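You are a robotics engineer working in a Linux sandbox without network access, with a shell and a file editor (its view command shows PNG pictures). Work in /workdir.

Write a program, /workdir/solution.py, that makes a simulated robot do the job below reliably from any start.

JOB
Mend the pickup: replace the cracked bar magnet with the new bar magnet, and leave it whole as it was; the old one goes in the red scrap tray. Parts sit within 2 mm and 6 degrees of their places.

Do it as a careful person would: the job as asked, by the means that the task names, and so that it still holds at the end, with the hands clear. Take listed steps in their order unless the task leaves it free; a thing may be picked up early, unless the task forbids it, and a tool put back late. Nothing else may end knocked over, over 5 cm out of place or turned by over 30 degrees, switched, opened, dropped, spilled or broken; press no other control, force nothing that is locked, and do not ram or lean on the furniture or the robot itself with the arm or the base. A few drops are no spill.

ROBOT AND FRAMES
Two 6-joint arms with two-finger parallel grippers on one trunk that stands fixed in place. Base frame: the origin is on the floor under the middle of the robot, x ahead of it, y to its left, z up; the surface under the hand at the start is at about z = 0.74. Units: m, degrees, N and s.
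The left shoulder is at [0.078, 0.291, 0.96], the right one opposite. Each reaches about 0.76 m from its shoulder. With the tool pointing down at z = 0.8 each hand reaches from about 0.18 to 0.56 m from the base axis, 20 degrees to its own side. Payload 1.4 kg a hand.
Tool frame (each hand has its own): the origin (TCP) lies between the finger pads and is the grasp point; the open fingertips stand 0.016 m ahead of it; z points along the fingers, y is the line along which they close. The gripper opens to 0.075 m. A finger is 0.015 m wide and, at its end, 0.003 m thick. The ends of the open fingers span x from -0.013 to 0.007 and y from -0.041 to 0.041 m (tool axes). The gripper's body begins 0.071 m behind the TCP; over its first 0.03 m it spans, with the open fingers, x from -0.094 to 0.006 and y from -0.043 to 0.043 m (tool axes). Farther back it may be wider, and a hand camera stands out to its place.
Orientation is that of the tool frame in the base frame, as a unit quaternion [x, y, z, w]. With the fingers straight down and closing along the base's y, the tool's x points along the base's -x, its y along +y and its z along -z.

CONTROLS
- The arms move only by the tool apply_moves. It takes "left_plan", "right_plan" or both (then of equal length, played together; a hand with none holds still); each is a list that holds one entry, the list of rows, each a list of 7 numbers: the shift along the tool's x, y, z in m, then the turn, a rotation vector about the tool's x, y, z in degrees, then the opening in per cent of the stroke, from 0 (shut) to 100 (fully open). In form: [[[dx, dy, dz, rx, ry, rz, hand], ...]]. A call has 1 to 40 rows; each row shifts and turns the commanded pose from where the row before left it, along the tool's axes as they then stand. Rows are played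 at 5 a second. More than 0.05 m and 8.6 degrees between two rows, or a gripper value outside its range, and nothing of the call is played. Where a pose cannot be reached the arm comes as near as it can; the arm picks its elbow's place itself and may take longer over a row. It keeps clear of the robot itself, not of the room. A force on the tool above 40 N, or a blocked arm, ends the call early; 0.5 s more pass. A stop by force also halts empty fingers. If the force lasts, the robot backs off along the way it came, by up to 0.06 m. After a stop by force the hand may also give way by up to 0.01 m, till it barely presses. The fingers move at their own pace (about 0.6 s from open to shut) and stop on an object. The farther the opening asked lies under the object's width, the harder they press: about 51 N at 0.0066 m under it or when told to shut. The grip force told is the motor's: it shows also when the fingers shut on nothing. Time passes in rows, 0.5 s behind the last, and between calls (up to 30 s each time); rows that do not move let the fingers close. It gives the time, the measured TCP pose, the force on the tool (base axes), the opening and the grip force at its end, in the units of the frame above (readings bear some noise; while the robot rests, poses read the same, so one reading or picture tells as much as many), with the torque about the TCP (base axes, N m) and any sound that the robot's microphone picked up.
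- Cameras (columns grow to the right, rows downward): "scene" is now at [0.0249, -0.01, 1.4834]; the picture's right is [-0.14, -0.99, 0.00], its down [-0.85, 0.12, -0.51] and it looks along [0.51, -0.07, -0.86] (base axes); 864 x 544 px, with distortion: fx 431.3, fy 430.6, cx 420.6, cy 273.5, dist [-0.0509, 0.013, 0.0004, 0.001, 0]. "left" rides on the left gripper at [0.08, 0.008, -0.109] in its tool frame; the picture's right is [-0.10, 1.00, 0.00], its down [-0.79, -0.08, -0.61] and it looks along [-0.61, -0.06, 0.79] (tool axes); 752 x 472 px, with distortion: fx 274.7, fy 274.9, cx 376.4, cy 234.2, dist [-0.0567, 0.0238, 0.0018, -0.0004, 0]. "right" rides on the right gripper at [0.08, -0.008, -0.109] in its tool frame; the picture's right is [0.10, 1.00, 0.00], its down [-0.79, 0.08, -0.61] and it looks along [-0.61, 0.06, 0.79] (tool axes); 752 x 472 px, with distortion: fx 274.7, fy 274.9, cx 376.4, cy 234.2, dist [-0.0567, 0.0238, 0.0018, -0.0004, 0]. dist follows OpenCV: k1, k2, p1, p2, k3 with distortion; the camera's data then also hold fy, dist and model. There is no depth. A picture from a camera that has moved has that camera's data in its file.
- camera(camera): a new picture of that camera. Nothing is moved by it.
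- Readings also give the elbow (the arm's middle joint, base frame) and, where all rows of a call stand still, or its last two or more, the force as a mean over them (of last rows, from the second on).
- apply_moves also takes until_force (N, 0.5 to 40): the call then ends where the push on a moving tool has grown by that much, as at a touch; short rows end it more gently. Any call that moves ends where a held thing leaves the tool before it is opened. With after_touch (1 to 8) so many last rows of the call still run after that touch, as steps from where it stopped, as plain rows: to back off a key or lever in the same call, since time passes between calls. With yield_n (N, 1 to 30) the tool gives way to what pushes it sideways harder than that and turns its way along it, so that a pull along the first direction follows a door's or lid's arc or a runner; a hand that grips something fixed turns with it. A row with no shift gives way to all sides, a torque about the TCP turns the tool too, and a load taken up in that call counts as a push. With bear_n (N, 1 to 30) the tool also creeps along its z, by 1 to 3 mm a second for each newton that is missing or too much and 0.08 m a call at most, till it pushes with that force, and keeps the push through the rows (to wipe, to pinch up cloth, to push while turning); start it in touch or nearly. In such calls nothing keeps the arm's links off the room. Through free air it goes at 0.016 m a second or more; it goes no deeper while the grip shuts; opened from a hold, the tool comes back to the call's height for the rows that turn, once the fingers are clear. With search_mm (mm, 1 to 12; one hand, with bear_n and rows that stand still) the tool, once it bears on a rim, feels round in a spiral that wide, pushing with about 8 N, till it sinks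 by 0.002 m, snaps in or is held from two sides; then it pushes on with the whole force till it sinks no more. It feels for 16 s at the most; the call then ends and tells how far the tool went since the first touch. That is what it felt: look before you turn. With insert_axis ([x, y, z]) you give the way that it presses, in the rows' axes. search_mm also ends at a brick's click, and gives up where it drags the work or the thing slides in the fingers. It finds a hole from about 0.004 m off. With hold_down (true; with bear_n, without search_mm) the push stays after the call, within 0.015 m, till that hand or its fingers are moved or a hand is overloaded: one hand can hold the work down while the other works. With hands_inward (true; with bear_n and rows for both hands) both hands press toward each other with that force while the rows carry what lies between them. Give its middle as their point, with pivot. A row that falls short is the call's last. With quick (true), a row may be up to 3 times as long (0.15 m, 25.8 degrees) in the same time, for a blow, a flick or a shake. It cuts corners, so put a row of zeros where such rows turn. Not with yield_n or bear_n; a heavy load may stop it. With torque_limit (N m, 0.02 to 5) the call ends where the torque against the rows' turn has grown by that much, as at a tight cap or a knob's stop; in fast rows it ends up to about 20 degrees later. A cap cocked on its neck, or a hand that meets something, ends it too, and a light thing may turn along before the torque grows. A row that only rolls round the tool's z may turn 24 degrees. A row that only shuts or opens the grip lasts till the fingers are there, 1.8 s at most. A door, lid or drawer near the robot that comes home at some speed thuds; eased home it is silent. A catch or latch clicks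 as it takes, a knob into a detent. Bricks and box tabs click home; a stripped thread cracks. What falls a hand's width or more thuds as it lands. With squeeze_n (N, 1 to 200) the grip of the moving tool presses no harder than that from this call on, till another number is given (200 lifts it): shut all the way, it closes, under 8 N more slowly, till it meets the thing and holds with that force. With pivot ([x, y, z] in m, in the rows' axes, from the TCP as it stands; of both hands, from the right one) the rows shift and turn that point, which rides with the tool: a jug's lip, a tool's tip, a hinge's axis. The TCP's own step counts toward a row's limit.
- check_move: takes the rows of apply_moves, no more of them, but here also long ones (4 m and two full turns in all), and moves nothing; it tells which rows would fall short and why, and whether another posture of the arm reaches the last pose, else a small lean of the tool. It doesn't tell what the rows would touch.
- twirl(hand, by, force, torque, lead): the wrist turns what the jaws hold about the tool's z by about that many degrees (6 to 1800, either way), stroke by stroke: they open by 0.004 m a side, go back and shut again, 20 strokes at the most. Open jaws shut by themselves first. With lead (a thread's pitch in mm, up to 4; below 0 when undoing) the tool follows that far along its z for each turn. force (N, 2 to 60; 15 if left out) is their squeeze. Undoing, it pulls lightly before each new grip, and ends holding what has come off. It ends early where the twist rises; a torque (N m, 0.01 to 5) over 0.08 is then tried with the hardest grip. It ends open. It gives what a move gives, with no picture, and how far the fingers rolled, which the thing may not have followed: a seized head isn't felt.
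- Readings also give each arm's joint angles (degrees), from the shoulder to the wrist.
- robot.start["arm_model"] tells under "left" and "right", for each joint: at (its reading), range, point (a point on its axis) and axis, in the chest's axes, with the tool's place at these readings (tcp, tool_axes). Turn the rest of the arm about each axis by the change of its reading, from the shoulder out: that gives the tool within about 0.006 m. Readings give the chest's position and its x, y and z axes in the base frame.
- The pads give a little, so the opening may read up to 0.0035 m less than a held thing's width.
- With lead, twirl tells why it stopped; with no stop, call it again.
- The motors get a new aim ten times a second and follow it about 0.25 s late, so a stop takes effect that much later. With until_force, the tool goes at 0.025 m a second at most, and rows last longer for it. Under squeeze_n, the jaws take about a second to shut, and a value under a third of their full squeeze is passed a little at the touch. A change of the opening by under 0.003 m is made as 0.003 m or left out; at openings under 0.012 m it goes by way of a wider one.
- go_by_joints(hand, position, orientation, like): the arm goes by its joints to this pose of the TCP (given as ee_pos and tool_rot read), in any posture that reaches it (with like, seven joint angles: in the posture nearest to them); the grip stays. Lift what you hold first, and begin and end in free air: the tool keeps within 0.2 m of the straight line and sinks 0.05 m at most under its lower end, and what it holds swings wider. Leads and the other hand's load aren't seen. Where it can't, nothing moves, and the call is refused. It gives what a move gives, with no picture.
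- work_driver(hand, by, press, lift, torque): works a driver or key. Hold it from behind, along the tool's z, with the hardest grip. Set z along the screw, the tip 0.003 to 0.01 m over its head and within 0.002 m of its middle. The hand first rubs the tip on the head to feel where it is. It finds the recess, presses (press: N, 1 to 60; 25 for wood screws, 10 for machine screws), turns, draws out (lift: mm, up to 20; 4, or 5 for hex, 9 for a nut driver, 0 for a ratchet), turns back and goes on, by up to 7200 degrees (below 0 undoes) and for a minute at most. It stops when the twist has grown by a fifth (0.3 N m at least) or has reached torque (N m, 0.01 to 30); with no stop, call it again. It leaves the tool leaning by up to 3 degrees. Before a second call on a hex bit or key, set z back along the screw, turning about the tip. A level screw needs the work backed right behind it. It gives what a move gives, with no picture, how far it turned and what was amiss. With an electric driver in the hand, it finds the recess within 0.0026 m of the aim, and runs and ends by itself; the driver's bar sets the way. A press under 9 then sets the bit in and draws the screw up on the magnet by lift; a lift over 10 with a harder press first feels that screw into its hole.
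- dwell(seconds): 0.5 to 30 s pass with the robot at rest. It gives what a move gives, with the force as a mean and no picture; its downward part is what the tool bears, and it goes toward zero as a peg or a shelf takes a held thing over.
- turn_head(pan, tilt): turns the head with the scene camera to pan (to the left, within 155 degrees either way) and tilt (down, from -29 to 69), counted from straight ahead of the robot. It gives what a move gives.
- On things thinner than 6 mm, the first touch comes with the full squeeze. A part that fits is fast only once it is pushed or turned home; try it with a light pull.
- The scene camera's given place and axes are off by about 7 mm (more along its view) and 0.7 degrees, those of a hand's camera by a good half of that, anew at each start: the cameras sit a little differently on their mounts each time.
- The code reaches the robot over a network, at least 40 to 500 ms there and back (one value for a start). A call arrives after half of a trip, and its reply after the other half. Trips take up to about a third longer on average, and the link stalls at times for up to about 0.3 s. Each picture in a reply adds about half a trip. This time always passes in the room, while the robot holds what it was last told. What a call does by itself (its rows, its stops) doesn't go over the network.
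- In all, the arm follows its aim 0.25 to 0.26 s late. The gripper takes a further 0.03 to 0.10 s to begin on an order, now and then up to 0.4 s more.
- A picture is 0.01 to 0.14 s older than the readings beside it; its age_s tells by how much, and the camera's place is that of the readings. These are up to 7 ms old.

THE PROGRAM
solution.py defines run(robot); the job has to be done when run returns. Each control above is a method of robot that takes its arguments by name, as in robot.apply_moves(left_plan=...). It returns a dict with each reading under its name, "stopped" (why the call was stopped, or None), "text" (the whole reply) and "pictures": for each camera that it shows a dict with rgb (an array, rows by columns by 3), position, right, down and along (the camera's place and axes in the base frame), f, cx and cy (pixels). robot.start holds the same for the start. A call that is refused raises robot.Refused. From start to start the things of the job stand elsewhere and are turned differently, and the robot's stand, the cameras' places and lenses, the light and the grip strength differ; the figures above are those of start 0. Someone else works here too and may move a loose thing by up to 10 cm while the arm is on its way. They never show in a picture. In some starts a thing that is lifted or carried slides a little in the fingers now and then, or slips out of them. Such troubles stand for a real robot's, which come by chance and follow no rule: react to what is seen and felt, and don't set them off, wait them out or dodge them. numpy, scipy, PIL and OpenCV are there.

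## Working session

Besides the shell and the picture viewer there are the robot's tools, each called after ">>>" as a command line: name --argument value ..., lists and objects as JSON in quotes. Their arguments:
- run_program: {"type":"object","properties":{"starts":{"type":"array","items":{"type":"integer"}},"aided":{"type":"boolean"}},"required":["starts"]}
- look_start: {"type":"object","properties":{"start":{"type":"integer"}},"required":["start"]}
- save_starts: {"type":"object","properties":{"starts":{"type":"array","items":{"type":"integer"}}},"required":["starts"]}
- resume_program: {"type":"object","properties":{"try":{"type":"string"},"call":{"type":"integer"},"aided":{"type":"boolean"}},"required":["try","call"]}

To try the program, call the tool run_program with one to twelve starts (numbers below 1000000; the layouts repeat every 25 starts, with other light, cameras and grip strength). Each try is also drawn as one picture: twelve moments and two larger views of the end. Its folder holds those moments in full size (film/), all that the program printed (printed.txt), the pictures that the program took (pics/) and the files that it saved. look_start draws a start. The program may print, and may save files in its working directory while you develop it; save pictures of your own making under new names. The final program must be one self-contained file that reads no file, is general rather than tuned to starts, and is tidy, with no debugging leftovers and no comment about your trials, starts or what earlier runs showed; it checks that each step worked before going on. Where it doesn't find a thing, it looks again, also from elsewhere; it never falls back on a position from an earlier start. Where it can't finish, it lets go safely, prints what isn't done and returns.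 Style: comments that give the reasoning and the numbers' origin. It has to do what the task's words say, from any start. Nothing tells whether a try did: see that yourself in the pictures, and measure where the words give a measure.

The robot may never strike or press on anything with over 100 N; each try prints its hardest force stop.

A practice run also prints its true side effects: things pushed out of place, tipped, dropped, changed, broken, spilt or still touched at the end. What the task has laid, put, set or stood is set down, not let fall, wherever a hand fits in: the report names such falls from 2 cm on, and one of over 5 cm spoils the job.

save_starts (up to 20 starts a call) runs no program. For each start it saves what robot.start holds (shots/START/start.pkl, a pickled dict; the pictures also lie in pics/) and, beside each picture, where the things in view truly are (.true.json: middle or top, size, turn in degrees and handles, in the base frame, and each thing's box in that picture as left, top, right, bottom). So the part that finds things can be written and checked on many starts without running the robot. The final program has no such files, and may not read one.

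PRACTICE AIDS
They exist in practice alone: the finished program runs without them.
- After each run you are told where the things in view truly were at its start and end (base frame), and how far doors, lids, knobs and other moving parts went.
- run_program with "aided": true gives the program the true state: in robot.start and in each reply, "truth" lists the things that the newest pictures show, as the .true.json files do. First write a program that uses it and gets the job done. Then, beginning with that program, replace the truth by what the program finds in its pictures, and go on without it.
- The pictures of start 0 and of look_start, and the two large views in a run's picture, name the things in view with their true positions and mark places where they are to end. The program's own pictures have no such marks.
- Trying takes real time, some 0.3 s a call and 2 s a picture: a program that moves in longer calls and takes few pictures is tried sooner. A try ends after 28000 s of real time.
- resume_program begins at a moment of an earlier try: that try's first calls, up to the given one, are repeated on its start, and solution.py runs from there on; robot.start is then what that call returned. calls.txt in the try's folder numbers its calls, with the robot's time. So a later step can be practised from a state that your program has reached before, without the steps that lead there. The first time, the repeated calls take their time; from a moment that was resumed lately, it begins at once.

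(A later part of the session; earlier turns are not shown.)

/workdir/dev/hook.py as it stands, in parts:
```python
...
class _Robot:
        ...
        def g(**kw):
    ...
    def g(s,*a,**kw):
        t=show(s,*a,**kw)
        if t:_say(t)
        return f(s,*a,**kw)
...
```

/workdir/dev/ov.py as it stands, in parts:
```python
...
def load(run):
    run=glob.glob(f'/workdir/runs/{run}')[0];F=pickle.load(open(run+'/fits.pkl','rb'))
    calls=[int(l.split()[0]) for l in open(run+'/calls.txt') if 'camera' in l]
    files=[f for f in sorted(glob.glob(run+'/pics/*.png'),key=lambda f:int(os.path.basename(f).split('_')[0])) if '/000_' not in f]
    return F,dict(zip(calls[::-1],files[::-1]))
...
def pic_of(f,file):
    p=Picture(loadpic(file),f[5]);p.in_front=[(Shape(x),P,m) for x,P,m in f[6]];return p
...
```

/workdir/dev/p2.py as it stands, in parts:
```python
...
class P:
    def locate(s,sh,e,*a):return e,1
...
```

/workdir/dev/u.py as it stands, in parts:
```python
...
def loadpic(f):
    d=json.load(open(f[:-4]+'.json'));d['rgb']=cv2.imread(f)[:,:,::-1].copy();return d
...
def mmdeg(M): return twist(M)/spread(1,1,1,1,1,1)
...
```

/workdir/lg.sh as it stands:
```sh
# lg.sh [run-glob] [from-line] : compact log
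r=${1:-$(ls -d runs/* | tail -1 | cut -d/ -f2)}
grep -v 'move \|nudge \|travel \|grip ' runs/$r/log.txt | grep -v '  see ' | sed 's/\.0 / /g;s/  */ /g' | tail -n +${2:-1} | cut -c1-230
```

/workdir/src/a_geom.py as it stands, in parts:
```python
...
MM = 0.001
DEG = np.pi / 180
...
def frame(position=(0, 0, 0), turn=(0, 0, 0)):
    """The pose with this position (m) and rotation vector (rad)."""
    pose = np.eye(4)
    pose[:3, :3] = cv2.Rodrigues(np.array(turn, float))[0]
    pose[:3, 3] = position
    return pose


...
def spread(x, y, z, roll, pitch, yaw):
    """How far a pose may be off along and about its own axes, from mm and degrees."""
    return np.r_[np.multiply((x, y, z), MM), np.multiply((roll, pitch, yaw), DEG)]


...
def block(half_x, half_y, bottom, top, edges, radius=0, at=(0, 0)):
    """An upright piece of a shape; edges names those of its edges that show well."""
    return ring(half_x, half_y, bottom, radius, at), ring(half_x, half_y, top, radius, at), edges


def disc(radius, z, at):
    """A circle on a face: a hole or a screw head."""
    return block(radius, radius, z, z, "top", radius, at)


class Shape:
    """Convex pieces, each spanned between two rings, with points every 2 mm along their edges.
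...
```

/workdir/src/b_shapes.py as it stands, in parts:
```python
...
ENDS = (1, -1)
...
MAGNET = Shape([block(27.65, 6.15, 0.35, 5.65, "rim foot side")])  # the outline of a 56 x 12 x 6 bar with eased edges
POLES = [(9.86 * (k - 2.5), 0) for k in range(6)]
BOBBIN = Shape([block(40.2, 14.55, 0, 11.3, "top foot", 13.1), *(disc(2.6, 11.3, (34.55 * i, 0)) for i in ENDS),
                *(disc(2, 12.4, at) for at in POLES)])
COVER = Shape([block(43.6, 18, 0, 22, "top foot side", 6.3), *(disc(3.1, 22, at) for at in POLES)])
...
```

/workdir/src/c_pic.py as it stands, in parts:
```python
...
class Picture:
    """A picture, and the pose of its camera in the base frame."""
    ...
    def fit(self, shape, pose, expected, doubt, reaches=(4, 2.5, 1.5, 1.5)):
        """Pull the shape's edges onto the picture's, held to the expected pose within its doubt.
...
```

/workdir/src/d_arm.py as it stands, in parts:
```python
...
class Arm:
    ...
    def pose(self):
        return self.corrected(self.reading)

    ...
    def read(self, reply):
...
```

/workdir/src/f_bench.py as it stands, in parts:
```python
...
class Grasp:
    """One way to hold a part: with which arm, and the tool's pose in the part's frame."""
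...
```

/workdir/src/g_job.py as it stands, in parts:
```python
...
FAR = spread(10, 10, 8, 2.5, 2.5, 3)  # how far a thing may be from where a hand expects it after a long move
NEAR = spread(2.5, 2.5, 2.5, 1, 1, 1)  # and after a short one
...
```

```bash
cd /workdir; cat > sm.sh <<'EOF'
# sm.sh run-number : one block per start
for d in $(ls -d runs/$1_* | sort -t t -k3 -n); do echo "== $d"; grep -a 'PICK\|LANDED\|heard\|TROUBLE\|Error' $d/log.txt | python3 -c "
import sys,re
o=''
for l in sys.stdin:
    w=l.split()
    if 'PICK' in l:o+=' |%s %s %s'%(w[0],w[3][:3],'r' if ' right ' in l else '')
    elif 'LANDED' in l:o+=' [%s,%s,%s]'%tuple(w[3:6])
    elif 'heard' in l:o+=' '+w[-1].upper()
    else:o+=' !'+w[0]
print(o)"; done
EOF
sh sm.sh 043; grep -a SLID runs/043_*/log.txt | sed 's/runs.043_start//;s/log.txt//;s/\.0 / /g;s/  */ /g' | awk '{if($4>1.2||$4<-1.2||$5>1||$5<-1||$6>1||$6<-1||$8>2||$8<-2||1)print}' | cut -c1-100 | python3 -c "
import sys
for l in sys.stdin:
    w=l.split();i=w.index('SLID');v=list(map(float,w[i+1:i+7]))
    if max(map(abs,v[:3]))>.8 or max(map(abs,v[3:]))>2:print(l.strip())"
```

```text
== runs/043_start0
 |4 cov  POP |38 bob  |70 cra r |101 new  [-0.4,-0.0,0.3] |137 bob  [0.3,0.4,0.7] |178 cov  [0.1,0.2,1.1] SNAP
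== runs/043_start1
 |4 cov  POP |36 bob  |67 cra  |96 cra r |128 new  [-0.9,0.5,0.7] |164 bob  [-0.1,0.9,0.7] |199 cov  [-0.3,0.6,1.3] SNAP
== runs/043_start3
 |4 cov  POP |32 bob  |59 cra  |88 cra r |119 new  [-0.5,-0.1,0.6] |156 bob  [-0.2,0.6,0.7] |194 cov  [-2.3,-1.1,0.7] SNAP
== runs/043_start4
 |4 cov  POP |32 bob  |61 cra  |90 cra r |124 new  [0.8,1.6,6.1] [-1.0,-0.1,1.3] |172 bob  [0.3,0.5,2.2] [-1.4,0.6,2.0] [-1.1,-0.1,1.9] [0.3,2.1,9.6] [-1.0,0.4,1.5] |281 cov  [-0.6,0.6,1.3] SNAP
== runs/043_start5
 |4 cov  POP |35 bob  !54 |69 cra  |97 cra r |126 new  [-0.5,0.0,0.2] |159 bob  [-0.6,-0.3,1.0] |208 cov  [0.0,0.8,0.7] SNAP
== runs/043_start6
 |4 cov  POP |34 bob  |61 cra  |90 cra r |120 new  [0.4,0.2,0.9] |161 bob  [-0.8,-0.4,0.8] |199 cov  [-0.0,0.4,1.5] SNAP
== runs/043_start9
 |4 cov  POP |35 bob  |62 cra  |91 cra r |125 new r |157 new  [0.4,0.4,0.2] |192 bob  [0.3,0.4,0.5] |232 cov  [-2.4,0.0,3.5] SNAP
== runs/043_start17
 |4 cov  POP |35 bob  |66 cra  !96 !100 !102 !104
== runs/043_start19
 |4 cov  POP |32 bob  |60 cra r |91 new  [-0.4,0.0,0.7] |126 bob  !135 |139 bob  !150 |154 bob  [-1.4,-0.2,0.6] |195 cov  [-0.9,-1.8,0.6] SNAP
== runs/043_start21
 |4 cov  POP |33 bob  |59 cra  |91 cra r |122 new  [-1.0,0.3,0.9] |163 bob  [-1.5,-0.4,0.9] |213 cov  !218 |222 cov  [-0.3,0.3,0.7] SNAP
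== runs/043_start22
 |4 cov  POP |36 bob  |69 cra  |98 cra r |129 new r |160 new  [-1.4,0.6,1.1] |193 bob  [0.4,1.5,9.4] [0.3,1.2,9.2] [-1.6,0.3,1.1] |278 cov  [-0.7,0.1,1.3] SNAP
== runs/043_start24
 |4 cov  POP !32 !42
1/: 60 125 SLID -2.3 0.2 -0 -0.1 1.4 0.1 0.47 0.55 TRUE 437 230 z 24 yaw -90 tilt 1.0
1/: 87 190 SLID -3 0 -2.1 -0 -4.2 0.1 0.70 0.91 TRUE 428 -7 z 20 yaw -1 tilt 5.0
17/: 83 186 SLID -3.2 0 -0 0 -1.6 -0.1 0.80 0.86 TRUE 496 179 z 61 yaw -90 tilt 2.0
19/: 79 195 SLID 4.2 -0.1 -0 0 4.6 -0.2 0.92 0.94 TRUE 410 -245 z 91 yaw 177 tilt 6.0
21/: 50 101 SLID -0.2 0 -2.7 0.1 -2.2 -0 0.50 0.72 TRUE 538 239 z 28 yaw -90 tilt 3.0
24/: 36 92 SLID -5.2 -0.1 -0 -0 1.7 0.1 0.40 0.49 TRUE 315 238 z 35 yaw -46 tilt 18.0
3/: 76 164 SLID -3.6 0.1 -0 0 -2.9 0.1 0.89 0.92 TRUE 549 129 z 64 yaw -90 tilt 1.0
4/: 78 176 SLID -2.7 0.1 -0 0 -1.9 0 0.92 0.94 TRUE 549 178 z 66 yaw -90 tilt 1.0
4/:141 320 SLID -1.4 0.2 -0 -0 2.7 -0.1 0.88 0.90 TRUE 448 119 z 22 yaw 120 tilt 2.0
4/:156 346 SLID 0.6 0 0 -0 -3.9 0.1 0.88 0.90 TRUE 548 177 z 62 yaw 90 tilt 4.0
4/:193 413 SLID 1.4 -0 -5.2 -0.2 -4 0.1 0.44 0.60 TRUE 545 175 z 80 yaw -90 tilt 2.0
4/:215 448 SLID -2.4 0.1 -0 -0 0.9 0.2 0.50 0.61 TRUE 549 180 z 79 yaw -90 tilt 1.0
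5/: 57 119 SLID -0.1 -0.1 -3.1 0.5 -0.9 -0.1 0.32 0.49 TRUE 534 344 z 25 yaw -90 tilt 2.0
5/: 86 194 SLID -0.9 0.1 0 -0 0.8 -0.1 0.54 0.63 TRUE 546 179 z 63 yaw -90 tilt 2.0
5/: 88 201 SLID -1.4 -0.1 0 0 -3 0.1 0.80 0.86 TRUE 444 128 z 34 yaw 1 tilt 2.0
6/: 78 160 SLID -2.4 0.1 -0 -0 -1.6 -0 0.88 0.89 TRUE 495 179 z 62 yaw -90 tilt 2.0
9/: 79 178 SLID -2.3 0 -0 0 -2.2 0.1 0.78 0.79 TRUE 494 130 z 60 yaw -90 tilt 2.0
9/:250 528 SLID -2.7 0.1 -0 -0.1 0.8 0 0.63 0.69 TRUE 492 123 z 88 yaw -90 tilt 1.0
```

```bash
cd /workdir && sed -n '/^ 2[2-9]/p;/^ [34][0-9]/p;/SURVEY/p' runs/043_start24/log.txt | cut -c1-200 | grep -v '  see '
```

```text
  4    15 SURVEY pickup 428 128 -44; leaflet 363 329 -43; tray 640 -67 -44; rest 498 -40 -45; new magnet 375 42 -127; cracked magnet 428 128 -44; bobbin 428 128 -44; cover 428 128 -44; sill 420 129 -4
 22    56 LAY 310.0 240.0 740.0   0.0   0.0 -44.5
 22    56   travel left err  -6.2   4.8   1.3   2.0  -0.7  -1.6
 27    70     move    2.7  -0.6  -8.7 |   0.4  -0.6   0.3  left   2.4   1.9   1.1 |   0.2  -0.5   0.0  F  -1.1   0.7   0.9
 28    72     nudge   0.2   2.5  -5.9 |   0.2  -0.5   0.0  left  -0.6  -1.0   0.7 |   0.6   1.3   0.0  F  -1.2  -0.5  -1.2
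 29    75     nudge   1.6  -1.6  -3.8 |   0.6   1.3   0.0  left   1.3  -0.1  -2.4 |   0.9   2.4   0.0  F   0.4  -1.5   7.1
 30    78     nudge   1.3  -0.1  -6.9 |   0.9   2.4   0.0  left   1.0  -0.1  -5.4 |   1.4   4.3   0.1  F  -0.3   0.5  11.8
 31    80     nudge   1.0  -0.1  -9.9 |   1.4   4.3   0.1  left   0.8   0.1  -8.1 |   2.4   8.2   0.3  F  -3.1   0.8  17.4
 32    83     STOP stopped in row 11 (left hand): the force on the tool passed its limit at 43 N (the readings are from after the stop); the commanded pose is now the measured one
 32    83 TROUBLE the left arm stopped: stopped in row 11 (left hand): the force on the tool passed its limit at 43 N (the readings are from after the stop); the commanded pose is now the measured one
 33    85 LAY 310.0 240.0 740.0   0.0   0.0 -44.5
 33    85   travel left err  -6.2   4.8   1.3   2.0  -0.7  -1.6
 36    92       SLID  -5.2  -0.1  -0.0  -0.0   1.7   0.1 0.40 0.49 TRUE 315.0 238.0 z 35.0 yaw -46.0 tilt 18.0
 37    96     move    4.9  -4.2 -10.2 |  -1.6  -1.9   0.5  left   0.9  -2.2  -0.8 |  -0.2  -0.5  -0.7  F  -0.4  -0.8   1.2
 38    98     nudge  -1.3  -1.7  -7.8 |  -0.2  -0.5  -0.7  left   0.0  -0.6  -1.1 |   0.1   1.3   0.3  F   0.3   2.6   4.3
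 39   101     nudge   2.2  -1.1  -5.6 |   0.1   1.3   0.3  left   4.2  -2.3  -0.1 |   0.2   2.8   0.2  F   1.0   2.1   4.6
 40   104     nudge   4.2  -2.3  -4.6 |   0.2   2.8   0.2  left   1.5   0.2  -2.1 |   0.9   4.7   0.2  F   0.3   2.1  10.0
 41   106     nudge   1.5   0.2  -6.6 |   0.9   4.7   0.2  left   1.3  -0.7  -5.4 |   1.6   7.2   0.0  F  -2.2   0.3  15.1
 42   109     STOP stopped in row 10 (left hand): the force on the tool passed its limit at 44 N (the readings are from after the stop); the commanded pose is now the measured one
 42   109 TROUBLE the left arm stopped: stopped in row 10 (left hand): the force on the tool passed its limit at 44 N (the readings are from after the stop); the commanded pose is now the measured one
 42   109 END cpu 18
```

View /workdir/runs/043_start24/film.png

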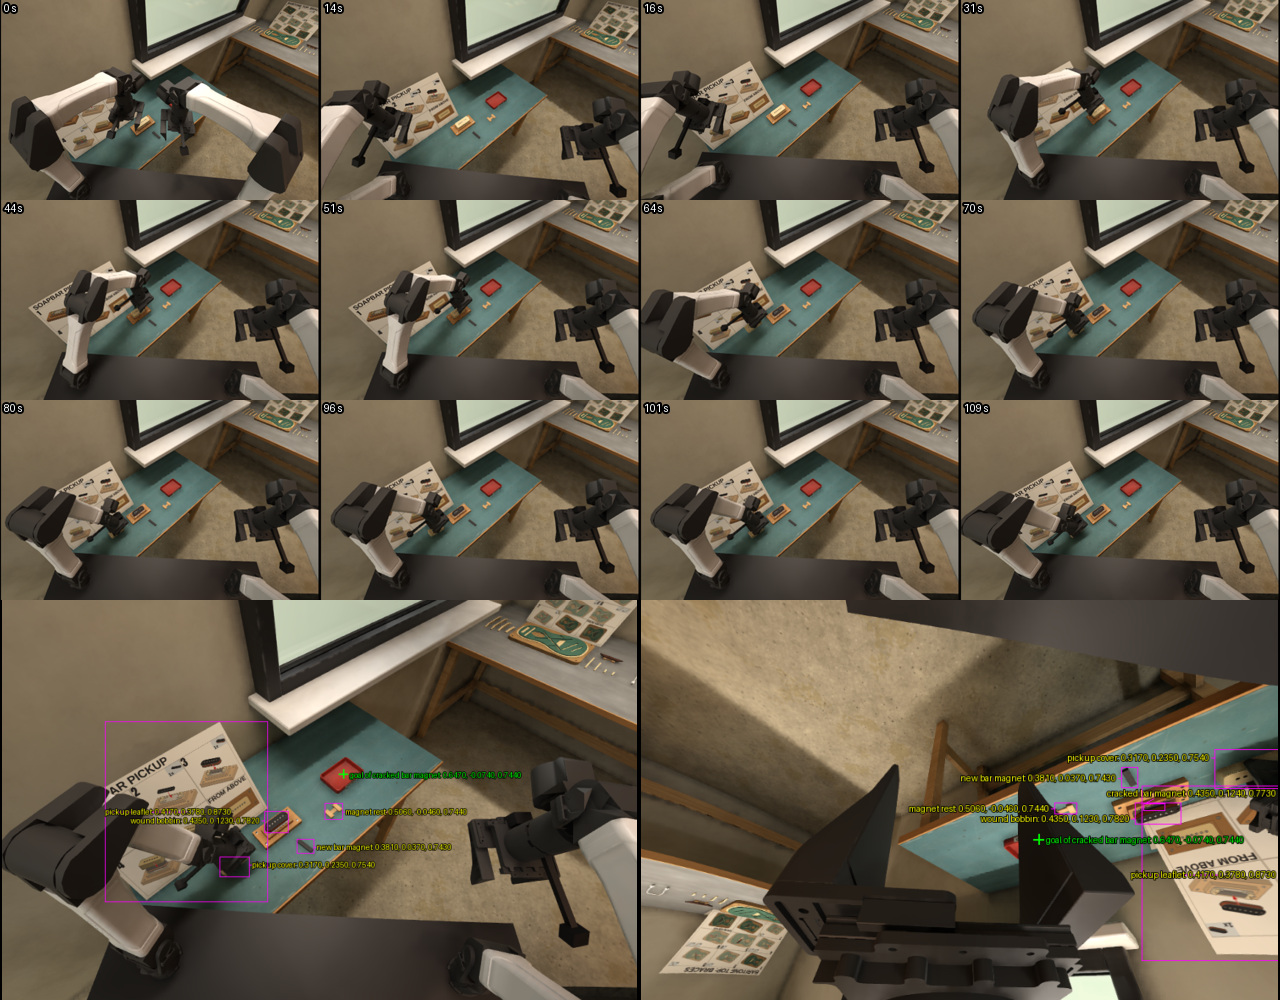

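```bash
cd /workdir && cat > dev/s4.py <<'EOF'
import glob,re,numpy as np
free=[];seq=[]
for f in sorted(glob.glob('/workdir/runs/%s_*/log.txt'%__import__('sys').argv[1])):
    L=open(f).read().split('\n');run=[]
    for i,l in enumerate(L):
        if ' nudge ' in l:
            v=list(map(float,re.findall(r'-?\d+\.\d',l)));run.append((v[2],v[8],v[14]))
        else:
            if len(run)==1 and 'steer' in l or (len(run)>1 and 0):free+=run
            if len(run)>=3 and 'steer' not in l:seq.append((f.split('/')[3][9:],l.split()[0],l.split()[2:4],run))
            if 'steer' in l:free+=run
            run=[]
free=np.array(free);print(len(free),np.percentile(free[:,2],[0,1,10,50,90,99,100]))
for s in seq[::3]:print(s[0],s[1],' '.join(s[2]),' '.join('%.0f/%.0f'%(-r[1],r[2]) for r in s[3]))
EOF
python3 dev/s4.py 043
```

```text
312 [-2.   -1.4  -0.8   0.25  1.    1.5   1.8 ]
0 36 grip 50.0 -3/0 1/5 6/8 10/12
0 98 grip 21.3 -1/2 3/3 7/3
0 152 grip 0.0 -0/1 0/1 3/6 8/8
1 34 grip 50.0 -0/0 3/5 8/8
1 125 grip 21.3 1/2 4/2 8/4
1 178 grip 0.0 -1/1 1/6 4/8 9/11
17 33 grip 50.0 -1/1 3/7 7/11 11/16
17 94 grip 21.3 0/0 3/2 8/3
19 73 grip 0.0 2/2 6/3 10/4
19 122 see P0 2/2 6/4 10/6
19 191 see P1 -1/0 2/3 6/4 11/6
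21 57 grip 43.1 0/0 2/4 6/6 10/7
21 104 grip 0.0 3/3 7/7 11/8
21 159 see P0 5/4 6/3 10/5
21 258 see P2 2/1 6/0 2/-0 1/-0 5/3 9/4
22 95 grip 21.3 -1/2 3/8 7/10
22 144 grip 0.0 2/1 6/5 10/7
22 207 grip 0.0 3/1 2/0 5/4 10/6
24 32 STOP stopped -1/-1 2/7 5/12 8/17
3 57 grip 43.1 2/1 6/7 10/8
3 101 grip 0.0 0/3 5/6 8/10
3 152 see P0 1/2 5/4 10/7
3 230 see P2 4/0 4/1 2/0 2/1 6/3 10/5
4 74 grip 0.0 2/1 6/4 10/6
4 121 grip 21.3 -1/1 4/2 7/3 11/5
4 186 grip 0.0 -2/-0 -0/3 4/5 8/7
4 249 see P1 0/-0 3/2 7/4 11/5
5 33 grip 50.0 0/1 3/6 7/9
5 94 grip 21.3 -1/2 4/4 8/8
5 139 grip 0.0 -0/4 4/6 9/9
5 204 see P1 -1/1 3/3 7/4 11/5
6 59 grip 43.1 2/6 6/6 10/8
6 103 grip 0.0 2/0 6/9 10/14
6 175 grip 0.0 0/0 0/3 4/5 9/8
9 33 grip 50.0 -1/0 2/7 6/11 11/14
9 88 grip 21.3 -1/1 3/6 8/9
9 140 grip 0.0 4/1 6/4 10/8
9 188 see P0 1/1 5/4 9/7
9 264 see P2 -2/1 -0/1 2/1 4/4 8/6
```

```bash
cd /workdir && for s in 0 19; do grep -a -A16 'LAY 5[0-9][0-9].. -2\|LAY 4[0-9][0-9].. -2' runs/043_start$s/log.txt | cut -c1-150 | sed 's/  */ /g'; echo; done
```

```text
 77 187 LAY 462.7 -224.7 744.0 0.0 0.0 176.4
 77 187 travel right err -2.5 1.0 -3.2 -1.1 3.6 -1.9
 79 195 SLID 4.2 -0.1 -0.0 0.0 4.6 -0.2 0.92 0.94 TRUE 410.0 -245.0 z 91.0 yaw 177.0 tilt 6.0
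 79 195 see tray 0.72 2.1 12.7 1.5 2.8 -0.8 -0.4
 79 195 travel right err -1.3 8.1 -6.2 1.6 2.7 -1.4
 81 199 see tray 0.70 1.9 -2.7 -0.6 -0.2 0.4 0.3
 82 203 move 7.0 0.7 -25.2 | 0.4 3.5 0.1 left -3.6 3.5 -1.2 | 0.2 0.8 0.7 F -2.4 -0.3 -0.4
 83 205 move -3.6 3.5 -8.2 | 0.2 0.8 0.7 left 0.6 -1.5 -1.1 | 0.1 -0.2 -0.2 F 0.0 0.4 0.8
 84 208 nudge -1.7 -1.9 -8.1 | 0.1 -0.2 -0.2 left 1.0 1.5 1.2 | -0.3 1.5 0.1 F 0.8 1.2 3.7
 85 210 nudge 3.3 1.9 -3.3 | -0.3 1.5 0.1 left 3.5 -0.4 -2.5 | -0.6 3.2 -0.2 F -2.1 0.2 8.7
 86 213 nudge 3.5 -0.4 -7.0 | -0.6 3.2 -0.2 left -9.0 -0.0 -8.3 | -2.1 12.6 0.7 F -0.4 -1.0 6.7
 88 217 grip 21.3 -> 21.7
 89 220 move 0.0 0.0 25.6 | -0.0 -0.0 -0.0 left -2.0 0.5 -2.1 | -0.3 0.6 0.4 F -0.1 1.2 -1.8
 90 220 see magnet 0.85 0.2 3.4 2.4 -0.0 0.0 -0.0
 90 220 travel right err 0.9 5.4 -7.9 1.5 3.2 -1.7
 91 228 PICK new magnet left lean 15 ends False at 369.2 -13.4 740.0 0.0 0.0 -42.9
 92 230 grip 21.3 -> 21.7
```

```bash
cd /workdir && sh lg.sh 043_start19 | sed -n '/^126/,/^17[0-9]/p' | cut -c1-200; grep -a 'see bobbin' runs/043_start*/log.txt | awk '{printf "%s ", $(NF-6)}'; echo; grep -a 'steer' runs/043_start*/log.txt -B4 | grep -a -A4 'see bobbin' | grep -ao ' m0...' | tr '\n' ' '; python3 dev/ov.py 043_start19 3 3 133:300,90,450,300 135:300,90,450,300 150:300,90,450,300; cp pics/m1.png pics/m2.png; sed -n '/^ 4[89]/p;/^ 5[0-7]/p' runs/043_start5/log.txt | cut -c1-120; python3 dev/ov.py 043_start5 3 3 52:300,90,450,300 54:300,90,450,300 57:300,90,450,300
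```

```text
126 298 PICK bobbin left lean 15 ends False at 469 281.6 740 -0 -0 -90.4
135 316 TROUBLE the left hand does not see the bobbin where it was
135 316 steer 4.1 -1 h25 y-0.2 | 0.3 0.5 h21 y-0.4 m0.48 tilt 1.8 6.1 elbow 86
139 329 SURVEY pickup 496 38 -90; leaflet 565 136 -89; tray 479 -227 176; rest 424 -132 -90; new magnet 496 38 -90; cracked magnet 476 -228 175; bobbin 471 283 -90; cover 411 180 -91; sill 495 41 -90
139 329 PICK bobbin left lean 15 ends False at 470.9 283.5 740 -0 -0 -90.3
150 357 TROUBLE the left hand does not see the bobbin where it was
150 357 steer 4.4 -1.3 h23 y-0.3 | 0.1 -0.9 h20 y0 | -3.1 0.8 h13 y0.2 m0.45 tilt 1 3.4 elbow 91
154 370 SURVEY pickup 496 38 -90; leaflet 565 136 -89; tray 479 -227 176; rest 424 -132 -90; new magnet 496 38 -90; cracked magnet 476 -228 175; bobbin 471 283 -90; cover 411 180 -91; sill 495 41 -90
154 370 PICK bobbin left lean 15 ends False at 470.9 283.5 740 -0 -0 -90.3
165 399 steer 7 -0.8 h24 y-0.2 | 1 -0.6 h20 y-0.1 | -2.4 0.2 h12 y-0 | -0 1.2 h5 y0.1 m0.49 tilt 0.4 4.6 elbow 89
174 417 INSERT
0.64 0.71 0.76 0.59 0.57 0.71 0.76 0.54 0.54 0.62 0.54 0.63 0.61 0.62 0.62 0.61 0.61 0.41 0.71 0.78 0.77 0.72 0.66 0.74 0.75 0.71 0.63 0.74 0.74 0.60 0.57 0.68 0.73 0.55 0.60 0.53 0.54 0.60 0.60 0.40 0.54 0.66 0.72 0.54 0.67 0.65 0.71 0.63 
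 m0.67  m0.70  m0.48  m0.49  m0.79  m0.76  m0.70  m0.62  m0.51  m0.63  m0.66  49   104       see bobbin  0.60   1.4  -0.1  -0.4   0.0  -0.0   0.4
 50   107     move    0.0   0.0  24.0 |  -0.0   0.0   0.0  left  -2.2   1.0   1.6 |   0.1   0.7   0.2  F   0.7  -0.1  -1
 51   107 LAY 530.0 340.0 740.0  -0.0  -0.0 -90.8
 51   107   travel left err  -4.9  -2.8  -0.7   0.9   1.4   0.6
 54   114 TROUBLE the bobbin is not in the fingers as it should be
 55   117 LAY 530.0 340.0 740.0  -0.0  -0.0 -90.8
 55   117   travel left err  -4.9  -2.8  -0.7   0.9   1.4   0.6
 57   119       SLID  -0.1  -0.1  -3.1   0.5  -0.9  -0.1 0.32 0.49 TRUE 534.0 344.0 z 25.0 yaw -90.0 tilt 2.0Traceback (most recent call last):
  File "/workdir/dev/ov.py", line 16, in <module>
    p=Picture(loadpic(files[c]));im=draw(p,[],cr,z,f'{c} '+' '.join('%s %.2f'%(f[1],f[4]) for f in fs))
                      ~~~~~^^^
KeyError: 52
```

View /workdir/pics/m2.png

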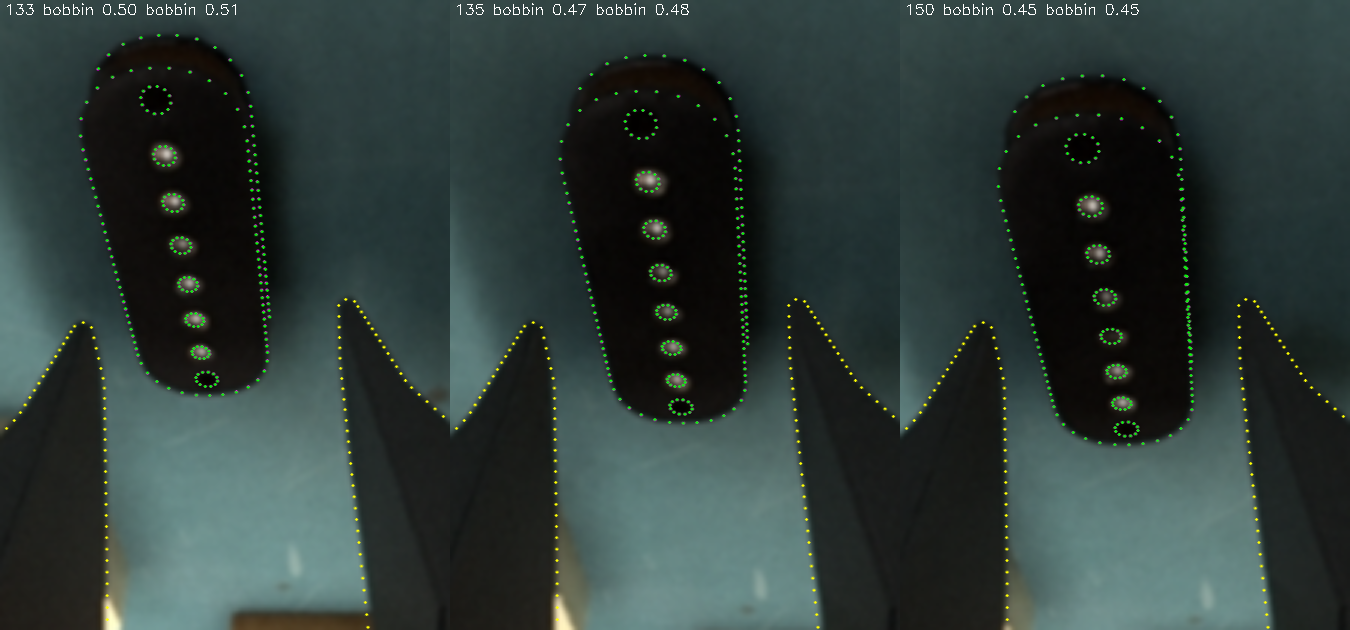

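View /workdir/pics/m1.png

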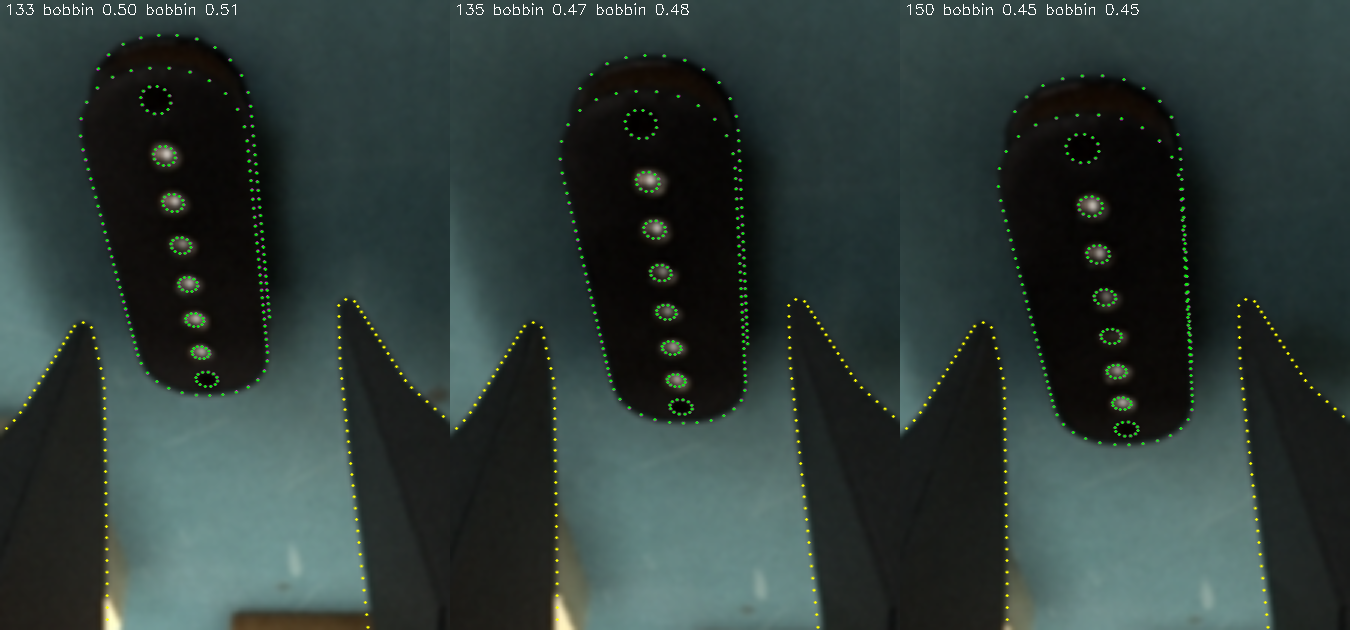

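```bash
cd /workdir && cat > dev/s5.py <<'EOF'
exec(open('/workdir/dev/u.py').read())
for s in range(0,40,3):
  for h in('left','right')[s%2:s%2+1]:
    p=Picture(loadpic(f'shots/{s}/pics/000_{h}.png'));v=cv2.blur(p.vivid,(1,3));g=norm(v[:,1:]-v[:,:-1],axis=2);I=cv2.blur(p.rgb.mean(2),(5,5))[:,1:]
    print(s,h,' '.join('%4.1f'%np.percentile(g[(I>a)&(I<b)],50) if ((I>a)&(I<b)).sum()>500 else '  - ' for a,b in((0,15),(15,25),(25,40),(40,60),(60,90),(90,130),(130,200))))
EOF
python3 dev/s5.py
```

```text
0 left  1.6  1.6  1.7  1.8  2.2  1.9  2.1
3 right  2.2  2.0  2.2  2.2  2.4  2.6  2.6
6 left  1.0  1.1  1.0  1.1  1.7  1.2  1.6
9 right  1.6  1.6  1.8  1.6  2.1  1.9  2.0
12 left  1.3  1.1  1.2  1.6  1.4  1.2  1.1
15 right  1.3  1.1  1.3  1.2  1.6  1.5  2.1
18 left  1.1  0.9  1.0  1.1  1.7  1.1  1.4
21 right  2.3  2.1  2.3  2.6  2.4  2.7  2.6
24 left  1.3  1.1  1.1  1.4  1.7  1.8  1.8
27 right  1.9  1.7  1.6  2.0  1.7  2.2  2.3
30 left  1.7  1.9  1.8  1.9  2.2  2.0  2.2
33 right  1.3  1.2  1.1  1.2  1.3  2.0  1.7
36 left  2.8  2.9  2.8  3.1  3.4  3.1  3.2
39 right  1.6  1.4  1.7  1.5  1.7  2.0  2.0
```

```bash
cd /workdir && cat > dev/s6.py <<'EOF'
exec(open('/workdir/dev/ov.py').read().split("if __name__")[0])
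import re
g=Grasp(None,BOBBIN,0,10*DEG);D=[]
for run in sorted(glob.glob('runs/043_*')):
    run=run[5:];F,files=load(run);L=open(f'runs/{run}/log.txt').read().split('\n')
    P=[(int(l.split()[0]),l) for l in L if 'PICK' in l]+[(9999,'')]
    for k,((a,l),(b,_)) in enumerate(zip(P,P[1:])):
        if 'bobbin' not in l:continue
        lean=int(l.split('lean ')[1].split()[0]);seen=set()
        for f in F:
            c=int(f[0].split('_')[0]) if f[0] else -1
            if f[1]=='bobbin' and a<c<b and c not in seen and f[6]:
                seen.add(c);p=pic_of(f,files[c]);p.in_front=p.in_front[:1];T=f[6][0][1]@inv(Grasp(None,BOBBIN,0,lean*DEG).pose)
                if T[:3,0]@f[3][:3,0]<0:T=T@frame(turn=(0,0,np.pi))
                op=2*np.abs(f[6][0][0][1][1][:,1]).min()
                D.append((run[9:],a,c,op<.034,p,T,f[3],k>2))
print(len(D))
def ev(nm,S):
    m={0:[],1:[]};H={};tilt=[]
    for run,a,c,held,p,T,P,late in D:
        if held:
            Q,q=p.fit(S,P,T,g.slide*3,(2.5,1.5,1.5,1.5));H.setdefault((run,a,late),[]).append(mmdeg(inv(T)@Q))
        else:Q,q=p.fit(S,P,P,FAR,(2.5,1.5,1.5,1.5));tilt.append(mmdeg(inv(P)@Q))
        m[held].append(q)
    sd=np.median([np.std(v,0) for v in H.values() if len(v)>1],0);z=[np.median(v,0)[2] for k,v in H.items() if k[2]]
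    print(nm,'table',np.percentile(m[0],[0,10,50]),'held',np.percentile(m[1],[0,10,50]),'sd',sd,'z %.2f+-%.2f'%(np.mean(z),np.std(z)),flush=True)
holes=[disc(2.6,11.3,(34.55*i,0)) for i in ENDS];pol=lambda r,z=12.4:[disc(r,z,at) for at in POLES]
body=lambda e:[block(40.2,14.55,0,11.3,e,13.1)]
ev('now      ',BOBBIN)
ev('rim      ',Shape(body('rim foot')))
ev('rim+p2   ',Shape(body('rim foot')+pol(2)))
ev('rim+p2.3 ',Shape(body('rim foot')+pol(2.3,12.2)))
ev('rim+h    ',Shape(body('rim foot')+holes))
ev('rim+h+p2 ',Shape(body('rim foot')+holes+pol(2)))
ev('top+h    ',Shape(body('top foot')+holes))
EOF
python3 dev/s6.py
```

```text
123
now       table [  0.44   0.49   0.65] held [  0.42   0.50   0.60] sd [  0.15   0.02   0.17   0.15   0.11   0.05] z -1.55+-2.05
rim       table [  0.67   0.69   0.83] held [  0.57   0.73   0.83] sd [  0.11   0.02   0.15   0.04   0.12   0.02] z -1.87+-1.96
rim+p2    table [  0.52   0.57   0.69] held [  0.49   0.56   0.62] sd [  0.31   0.03   0.33   0.16   0.20   0.05] z -1.48+-2.09
rim+p2.3  table [  0.59   0.62   0.73] held [  0.55   0.61   0.68] sd [  0.26   0.02   0.28   0.10   0.16   0.03] z -0.89+-2.07
rim+h     table [  0.57   0.63   0.82] held [  0.50   0.61   0.78] sd [  0.12   0.02   0.12   0.05   0.09   0.03] z -1.95+-1.95
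rim+h+p2  table [  0.48   0.54   0.69] held [  0.44   0.52   0.61] sd [  0.21   0.02   0.30   0.12   0.22   0.05] z -1.57+-2.07
top+h     table [  0.49   0.54   0.74] held [  0.47   0.53   0.71] sd [  0.11   0.02   0.13   0.05   0.18   0.03] z -2.01+-1.97
```

```bash
cd /workdir && sed -i '/^ev(/d' dev/s6.py && cat >> dev/s6.py <<'EOF'
S=Shape(body('rim foot'));S2=Shape(body('rim foot')+pol(2.3,12.2));last=None
for run,a,c,held,p,T,P,late in D:
    if held and run[1:] in('start4','start5','start1','start21','start19','start0','start9'):
        if (run,a)!=last:print();print(run[6:],'late' if late else 'first',end=' ')
        last=run,a
        Q,q=p.fit(S,P,T,g.slide*3,(2.5,1.5,1.5,1.5));Q2=p.fit(S2,P,T,g.slide*3,(2.5,1.5,1.5,1.5))[0];print('|%d %.1f %.1f %.1f (%.1f)'%(c,*mmdeg(inv(T)@Q)[[0,2,4]],mmdeg(inv(T)@Q2)[2]),end=' ')
EOF
sed -i "s/run\[1:\] in/'s'+run.split('s')[-1] in/;s/print(run\[6:\]/print(run/" dev/s6.py; sed -i "s/D.append((run\[9:\]/D.append((run[4:]/" dev/s6.py;  python3 dev/s6.py
```

```text
123

start0 first |54 0.8 -0.3 -0.0 (0.4) |56 1.0 -0.6 -0.2 (0.3) |60 0.7 -0.3 0.1 (0.9) 
start0 late |154 0.8 -0.6 -0.8 (0.5) |156 0.9 -0.7 -0.8 (0.3) |159 1.1 -0.9 -1.0 (-0.1) 
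start1 first |54 0.9 5.7 -0.8 (7.0) |56 0.8 5.7 -0.7 (6.9) |60 0.5 3.2 -1.2 (4.3) 
start1 late |180 1.1 -1.1 -0.9 (-0.1) |182 1.2 -1.2 -0.9 (-0.1) |184 1.5 -1.7 -1.3 (-0.5) 
start19 first |46 2.3 2.5 -0.0 (3.0) |48 2.6 2.1 -0.4 (2.8) |51 2.7 2.2 -0.3 (3.6) 
start19 late |172 1.1 -1.3 -0.1 (0.4) |174 1.4 -1.7 -0.2 (0.3) |176 1.6 -1.9 -0.3 (-0.8) 
start21 first |45 0.2 1.6 -0.7 (2.0) |47 0.2 1.6 -0.8 (2.0) |50 -0.0 -1.0 -3.0 (-0.6) 
start21 late |179 0.5 -0.9 0.6 (-0.4) |181 0.6 -0.9 0.4 (-0.5) |184 0.7 -0.9 0.5 (-0.6) 
start4 first |48 1.4 4.1 -1.2 (5.3) |50 1.4 4.2 -1.1 (5.1) |53 1.3 4.3 -1.3 (5.4) 
start4 late |188 0.2 -1.0 0.1 (0.2) |190 0.4 -1.1 0.0 (-0.3) |193 0.9 -5.6 -3.0 (-4.6) |215 1.1 -8.3 -3.6 (-7.3) |236 0.8 -8.0 -2.2 (-7.2) |251 0.8 -8.0 -1.3 (-7.2) |266 0.4 -7.7 0.3 (-7.0) 
start5 first |49 1.3 4.5 -0.3 (5.1) |51 1.2 4.6 -0.3 (5.4) |54 1.2 1.3 -1.3 (2.8) |57 1.2 1.3 -1.3 (2.8) 
start5 late |175 1.7 -1.7 -1.0 (0.3) |177 1.9 -1.8 -1.0 (-0.3) |179 1.7 -1.7 -1.0 (-0.7) 
start9 first |49 2.5 4.1 -0.8 (5.2) |51 2.6 4.1 -0.7 (5.1) |54 2.4 4.3 -0.6 (5.3) 
start9 late |208 1.5 -0.8 -0.5 (0.2) |210 1.6 -0.9 -0.5 (0.2) |213 1.7 -1.0 -0.6 (-0.4) 
```

```bash
cd /workdir && cat > dev/s7.py <<'EOF'
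exec(open('/workdir/dev/ov.py').read().split("if __name__")[0])
import re
OB=Shape([block(40.2,14.55,0,11.3,'rim foot',13.1)])
def seqs(pat):
  for run in sorted(glob.glob('runs/'+pat)):
    run=run[5:];F,files=load(run);L=open(f'runs/{run}/log.txt').read().split('\n')
    for i,l in enumerate(L):
        if 'PICK' not in l:continue
        nm=l.split()[3];lean=int(l.split('lean ')[1].split()[0]);ends='True' in l
        G=[x for x in L[i+1:]];G=G[:([k for k,x in enumerate(G) if 'PICK' in x]+[len(G)])[0]];gr=[int(x.split()[0]) for x in G if ' grip ' in x]
        if len(gr)<3:continue
        sh={'cover':COVER,'bobbin':BOBBIN}.get(nm,MAGNET);g=Grasp(None,sh,int(ends),lean*DEG);S=[];seen=set()
        for f in F:
            c=int(f[0].split('_')[0]) if f[0] else -1
            if gr[1]<c<gr[2] and c not in seen and f[6]:
                seen.add(c);p=pic_of(f,files[c]);p.in_front=p.in_front[:1];S.append((c,p,f[6][0][1]))
        yield run,nm,g,S,any('INSERT' in x for x in G)
if __name__=='__main__':
  for run,nm,g,S,ins in seqs(sys.argv[1]):
    if nm!=sys.argv[2] or not ins:continue
    B=OB if nm=='bobbin' else g.looks;o=''
    c,p,T=S[0];E=T@inv(g.pose)@frame((0,0,-.7*MM*(nm!='cover')));h=inv(T)@p.locate(B,E,g.slide*(2,2,.07 if nm!='cover' else 2,1,1,1),40)[0]
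    o+='%.1f %.1f %.1f'%tuple(mmdeg(g.pose@h)[[0,2,4]])
    for c,p,T in S[1:]:
        m0=p.fit(B,T@h,T@h,.02*NEAR,(1.5,))[1]
        P,m=p.locate(B,T@h,spread(.25,.25,2.5,.4,2.5,.4),15);d=mmdeg(inv(T@h)@P)
        if m>m0+.04 or abs(d[2])>.7:o+=' |%d %.2f>%.2f %.1f %.1f %.1f'%(c,m0,m,*d[[0,2,4]])
        if m>m0+.1:h=inv(T)@P;o+='*'
    print(run[9:],o,flush=True)
EOF
(python3 dev/s7.py '043_*' new > /tmp/a.txt 2>&1 & python3 dev/s7.py '043_*' bobbin > /tmp/b.txt 2>&1;  python3 dev/s7.py '043_*' cover >> /tmp/b.txt 2>&1; wait); cut -c1-420 /tmp/a.txt /tmp/b.txt
```

```text
0 1.7 -0.7 -0.8 |133 0.26>0.53 0.1 3.1 3.1*
1 3.3 -0.7 -0.1 |160 0.22>0.51 0.1 3.0 4.2*
19 -0.5 -0.7 0.1 |110 0.43>0.61 -0.0 -2.3 4.5* |112 0.79>0.85 -0.0 -0.1 0.4 |114 0.64>0.72 -0.0 -0.1 0.5 |116 0.64>0.73 -0.0 -0.1 0.5 |118 0.46>0.53 -0.0 -1.3 -2.6 |122 0.21>0.35 -0.0 0.7 0.2*
21 4.2 -0.7 1.1 |139 0.83>0.90 -0.0 0.0 0.2 |141 0.86>0.93 -0.0 -0.0 0.4 |143 0.81>0.86 -0.0 -0.1 0.5 |145 0.83>0.91 0.0 -0.1 0.4 |147 0.84>0.92 -0.0 -0.1 0.4 |149 0.77>0.86 -0.0 -0.1 0.6 |151 0.76>0.72 -0.0 -1.5 -2.6 |153 0.87>0.93 -0.0 -0.1 0.4 |155 0.85>0.92 -0.0 -0.1 0.4 |159 0.35>0.46 -0.0 0.6 -0.5*
22 -8.8 -0.7 -1.2 |176 0.80>0.86 -0.0 0.1 -0.1 |179 0.87>0.91 -0.0 -0.1 0.1 |185 0.79>0.83 -0.0 -0.1 0.0 |189 0.37>0.56 -0.0 0.7 -0.0*
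3 1.6 -0.7 -1.5 |152 0.31>0.55 0.1 3.0 4.0*
4 3.8 -0.7 -1.2 |141 0.50>0.87 -0.0 -1.6 1.9* |154 0.51>0.70 -0.0 0.4 -4.3* |156 0.83>0.93 0.0 0.3 0.5* |168 0.32>0.59 0.1 2.6 3.8*
5 3.5 -0.7 -0.6 |151 0.61>0.65 -0.0 0.1 -0.2 |155 0.14>0.44 0.0 3.1 4.2*
6 1.9 -0.7 0.1 |137 0.70>0.79 -0.0 0.1 0.1 |139 0.75>0.89 0.0 -0.0 0.1* |157 0.25>0.44 0.1 2.4 4.2*
9 3.9 -0.7 -0.3 |180 0.75>0.79 -0.0 -0.0 0.1 |188 0.38>0.57 0.1 3.0 3.6*
0 0.9 -0.7 -0.9
1 0.8 -0.7 -0.6 |195 0.67>0.81 0.1 -0.1 0.8*
19 0.5 -0.7 0.4 |176 0.74>0.78 0.1 -0.2 0.0 |178 0.70>0.75 0.1 -0.2 -0.0 |184 0.68>0.72 0.0 -0.5 -0.7 |191 0.60>0.84 0.1 -0.2 0.9*
21 0.3 -0.7 0.7 |198 0.80>0.84 0.1 0.0 -0.1 |209 0.67>0.87 0.1 -0.1 0.7*
22 -0.2 -0.7 1.8 |211 0.74>0.78 0.1 -0.0 0.2 |213 0.71>0.77 0.1 0.0 0.2 |215 0.63>0.68 0.0 -0.0 0.2 |217 0.67>0.71 0.1 -0.0 0.1 |219 0.57>0.62 0.1 0.1 -0.0 |238 0.62>0.68 0.1 -0.0 0.1 |240 0.66>0.70 0.1 0.0 0.2 |249 0.33>0.53 -0.0 -1.2 -0.4* |251 0.50>0.73 0.1 1.4 2.2* |253 0.64>0.71 0.0 -0.1 0.2 |261 0.63>0.69 0.0 -0.2 0.2 |274 0.45>0.76 0.0 -0.1 1.2*
3 -0.8 -0.7 -0.2 |190 0.70>0.82 0.1 -0.0 0.7*
4 -0.1 -0.7 0.3 |193 0.13>0.75 0.0 -3.7 -2.2* |197 0.76>0.80 0.1 -0.3 -0.5 |199 0.72>0.80 0.0 -0.8 -1.6 |201 0.25>0.81 0.1 -3.0 -1.1* |205 0.81>0.86 0.1 -0.0 0.1 |207 0.82>0.86 0.1 -0.1 0.1 |213 0.80>0.84 0.1 0.0 0.2 |223 0.80>0.84 0.1 0.0 0.2 |225 0.82>0.87 0.1 0.0 0.2 |227 0.84>0.88 0.1 0.0 0.1 |234 0.65>0.88 0.1 0.1 1.5* |240 0.80>0.85 0.1 -0.4 -0.6 |249 0.79>0.91 0.1 -0.2 0.7* |264 0.72>0.91 0.0 -0.2 1.1* |277 0.
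5 1.0 -0.7 -0.2 |177 0.55>0.61 0.0 -0.1 0.0 |179 0.54>0.64 0.1 -0.3 -0.2 |181 0.53>0.61 0.1 -0.3 -0.2 |183 0.55>0.62 0.1 -0.2 -0.1 |185 0.57>0.63 0.1 -0.3 -0.2 |187 0.60>0.68 0.1 -0.1 0.1 |191 0.62>0.68 0.1 -0.3 -0.2 |193 0.52>0.67 0.0 -0.6 -1.0* |195 0.61>0.73 0.1 0.3 0.8* |204 0.53>0.77 0.1 -0.2 1.0*
6 -0.9 -0.7 -0.2 |186 0.66>0.73 0.1 -0.5 -0.6 |188 0.69>0.76 -0.0 -1.0 -1.7 |195 0.60>0.80 0.1 -0.2 0.9*
9 1.4 -0.7 -0.4 |228 0.85>0.90 0.0 -0.1 0.4
0 -0.4 0.1 -0.4
1 -0.9 5.1 -0.0 |237 0.65>0.72 0.1 -0.1 -0.3
19 1.2 2.4 -0.1
21 1.5 4.6 -0.2
22 -0.5 0.2 -0.2 |301 0.77>0.81 -0.0 -0.0 -0.2
3 -0.1 1.4 -0.1 |230 0.47>0.78 0.1 0.2 -1.0*
4 -0.7 3.2 -0.2 |299 0.54>0.68 -0.0 -0.4 -0.2*
5 0.2 2.4 -0.2 |240 0.65>0.71 0.0 -0.1 -0.2
6 0.2 3.8 -0.2
9 0.8 4.3 -0.5 |250 0.07>0.69 0.0 -2.6 -0.8* |264 0.60>0.77 0.0 -0.3 0.5*
```

```bash
cd /workdir && sh lg.sh 043_start19 | sed -n '/^ *91 /,/^126/p' | cut -c1-200; python3 dev/ov.py 043_start19 3 4.5 108:320,140,420,280 110:320,140,420,280 112:320,140,420,280
```

```text
 91 228 PICK new magnet left lean 15 ends False at 369.2 -13.4 740 0 0 -42.9
102 251 steer 2.1 -2.1 h27 y0.1 | -1.4 0.4 h22 y-0.1 | -0.9 0.6 h13 y0.2 | 0.5 -0.4 h7 y-0 m0.65 tilt -0.1 0.1 elbow 108
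110 267 SLID -0 0.1 -0 0 0.1 0 0.75 0.78 TRUE 346 39 z 18 yaw -44 tilt 0.0
110 267 INSERT
118 283 steer 0 0.3 h23 y0.1 | -0.2 0.2 h15 y-0.4 | -0.5 -0.2 h3 y0.1 m0.71 tilt 0.6 0.8 elbow 57
122 291 LANDED -0.4 0 0.7 -0.2 0.1 0.3 TRUE 495 29 z 33 yaw -90 tilt 0.0
126 298 PICK bobbin left lean 15 ends False at 469 281.6 740 -0 -0 -90.4
```

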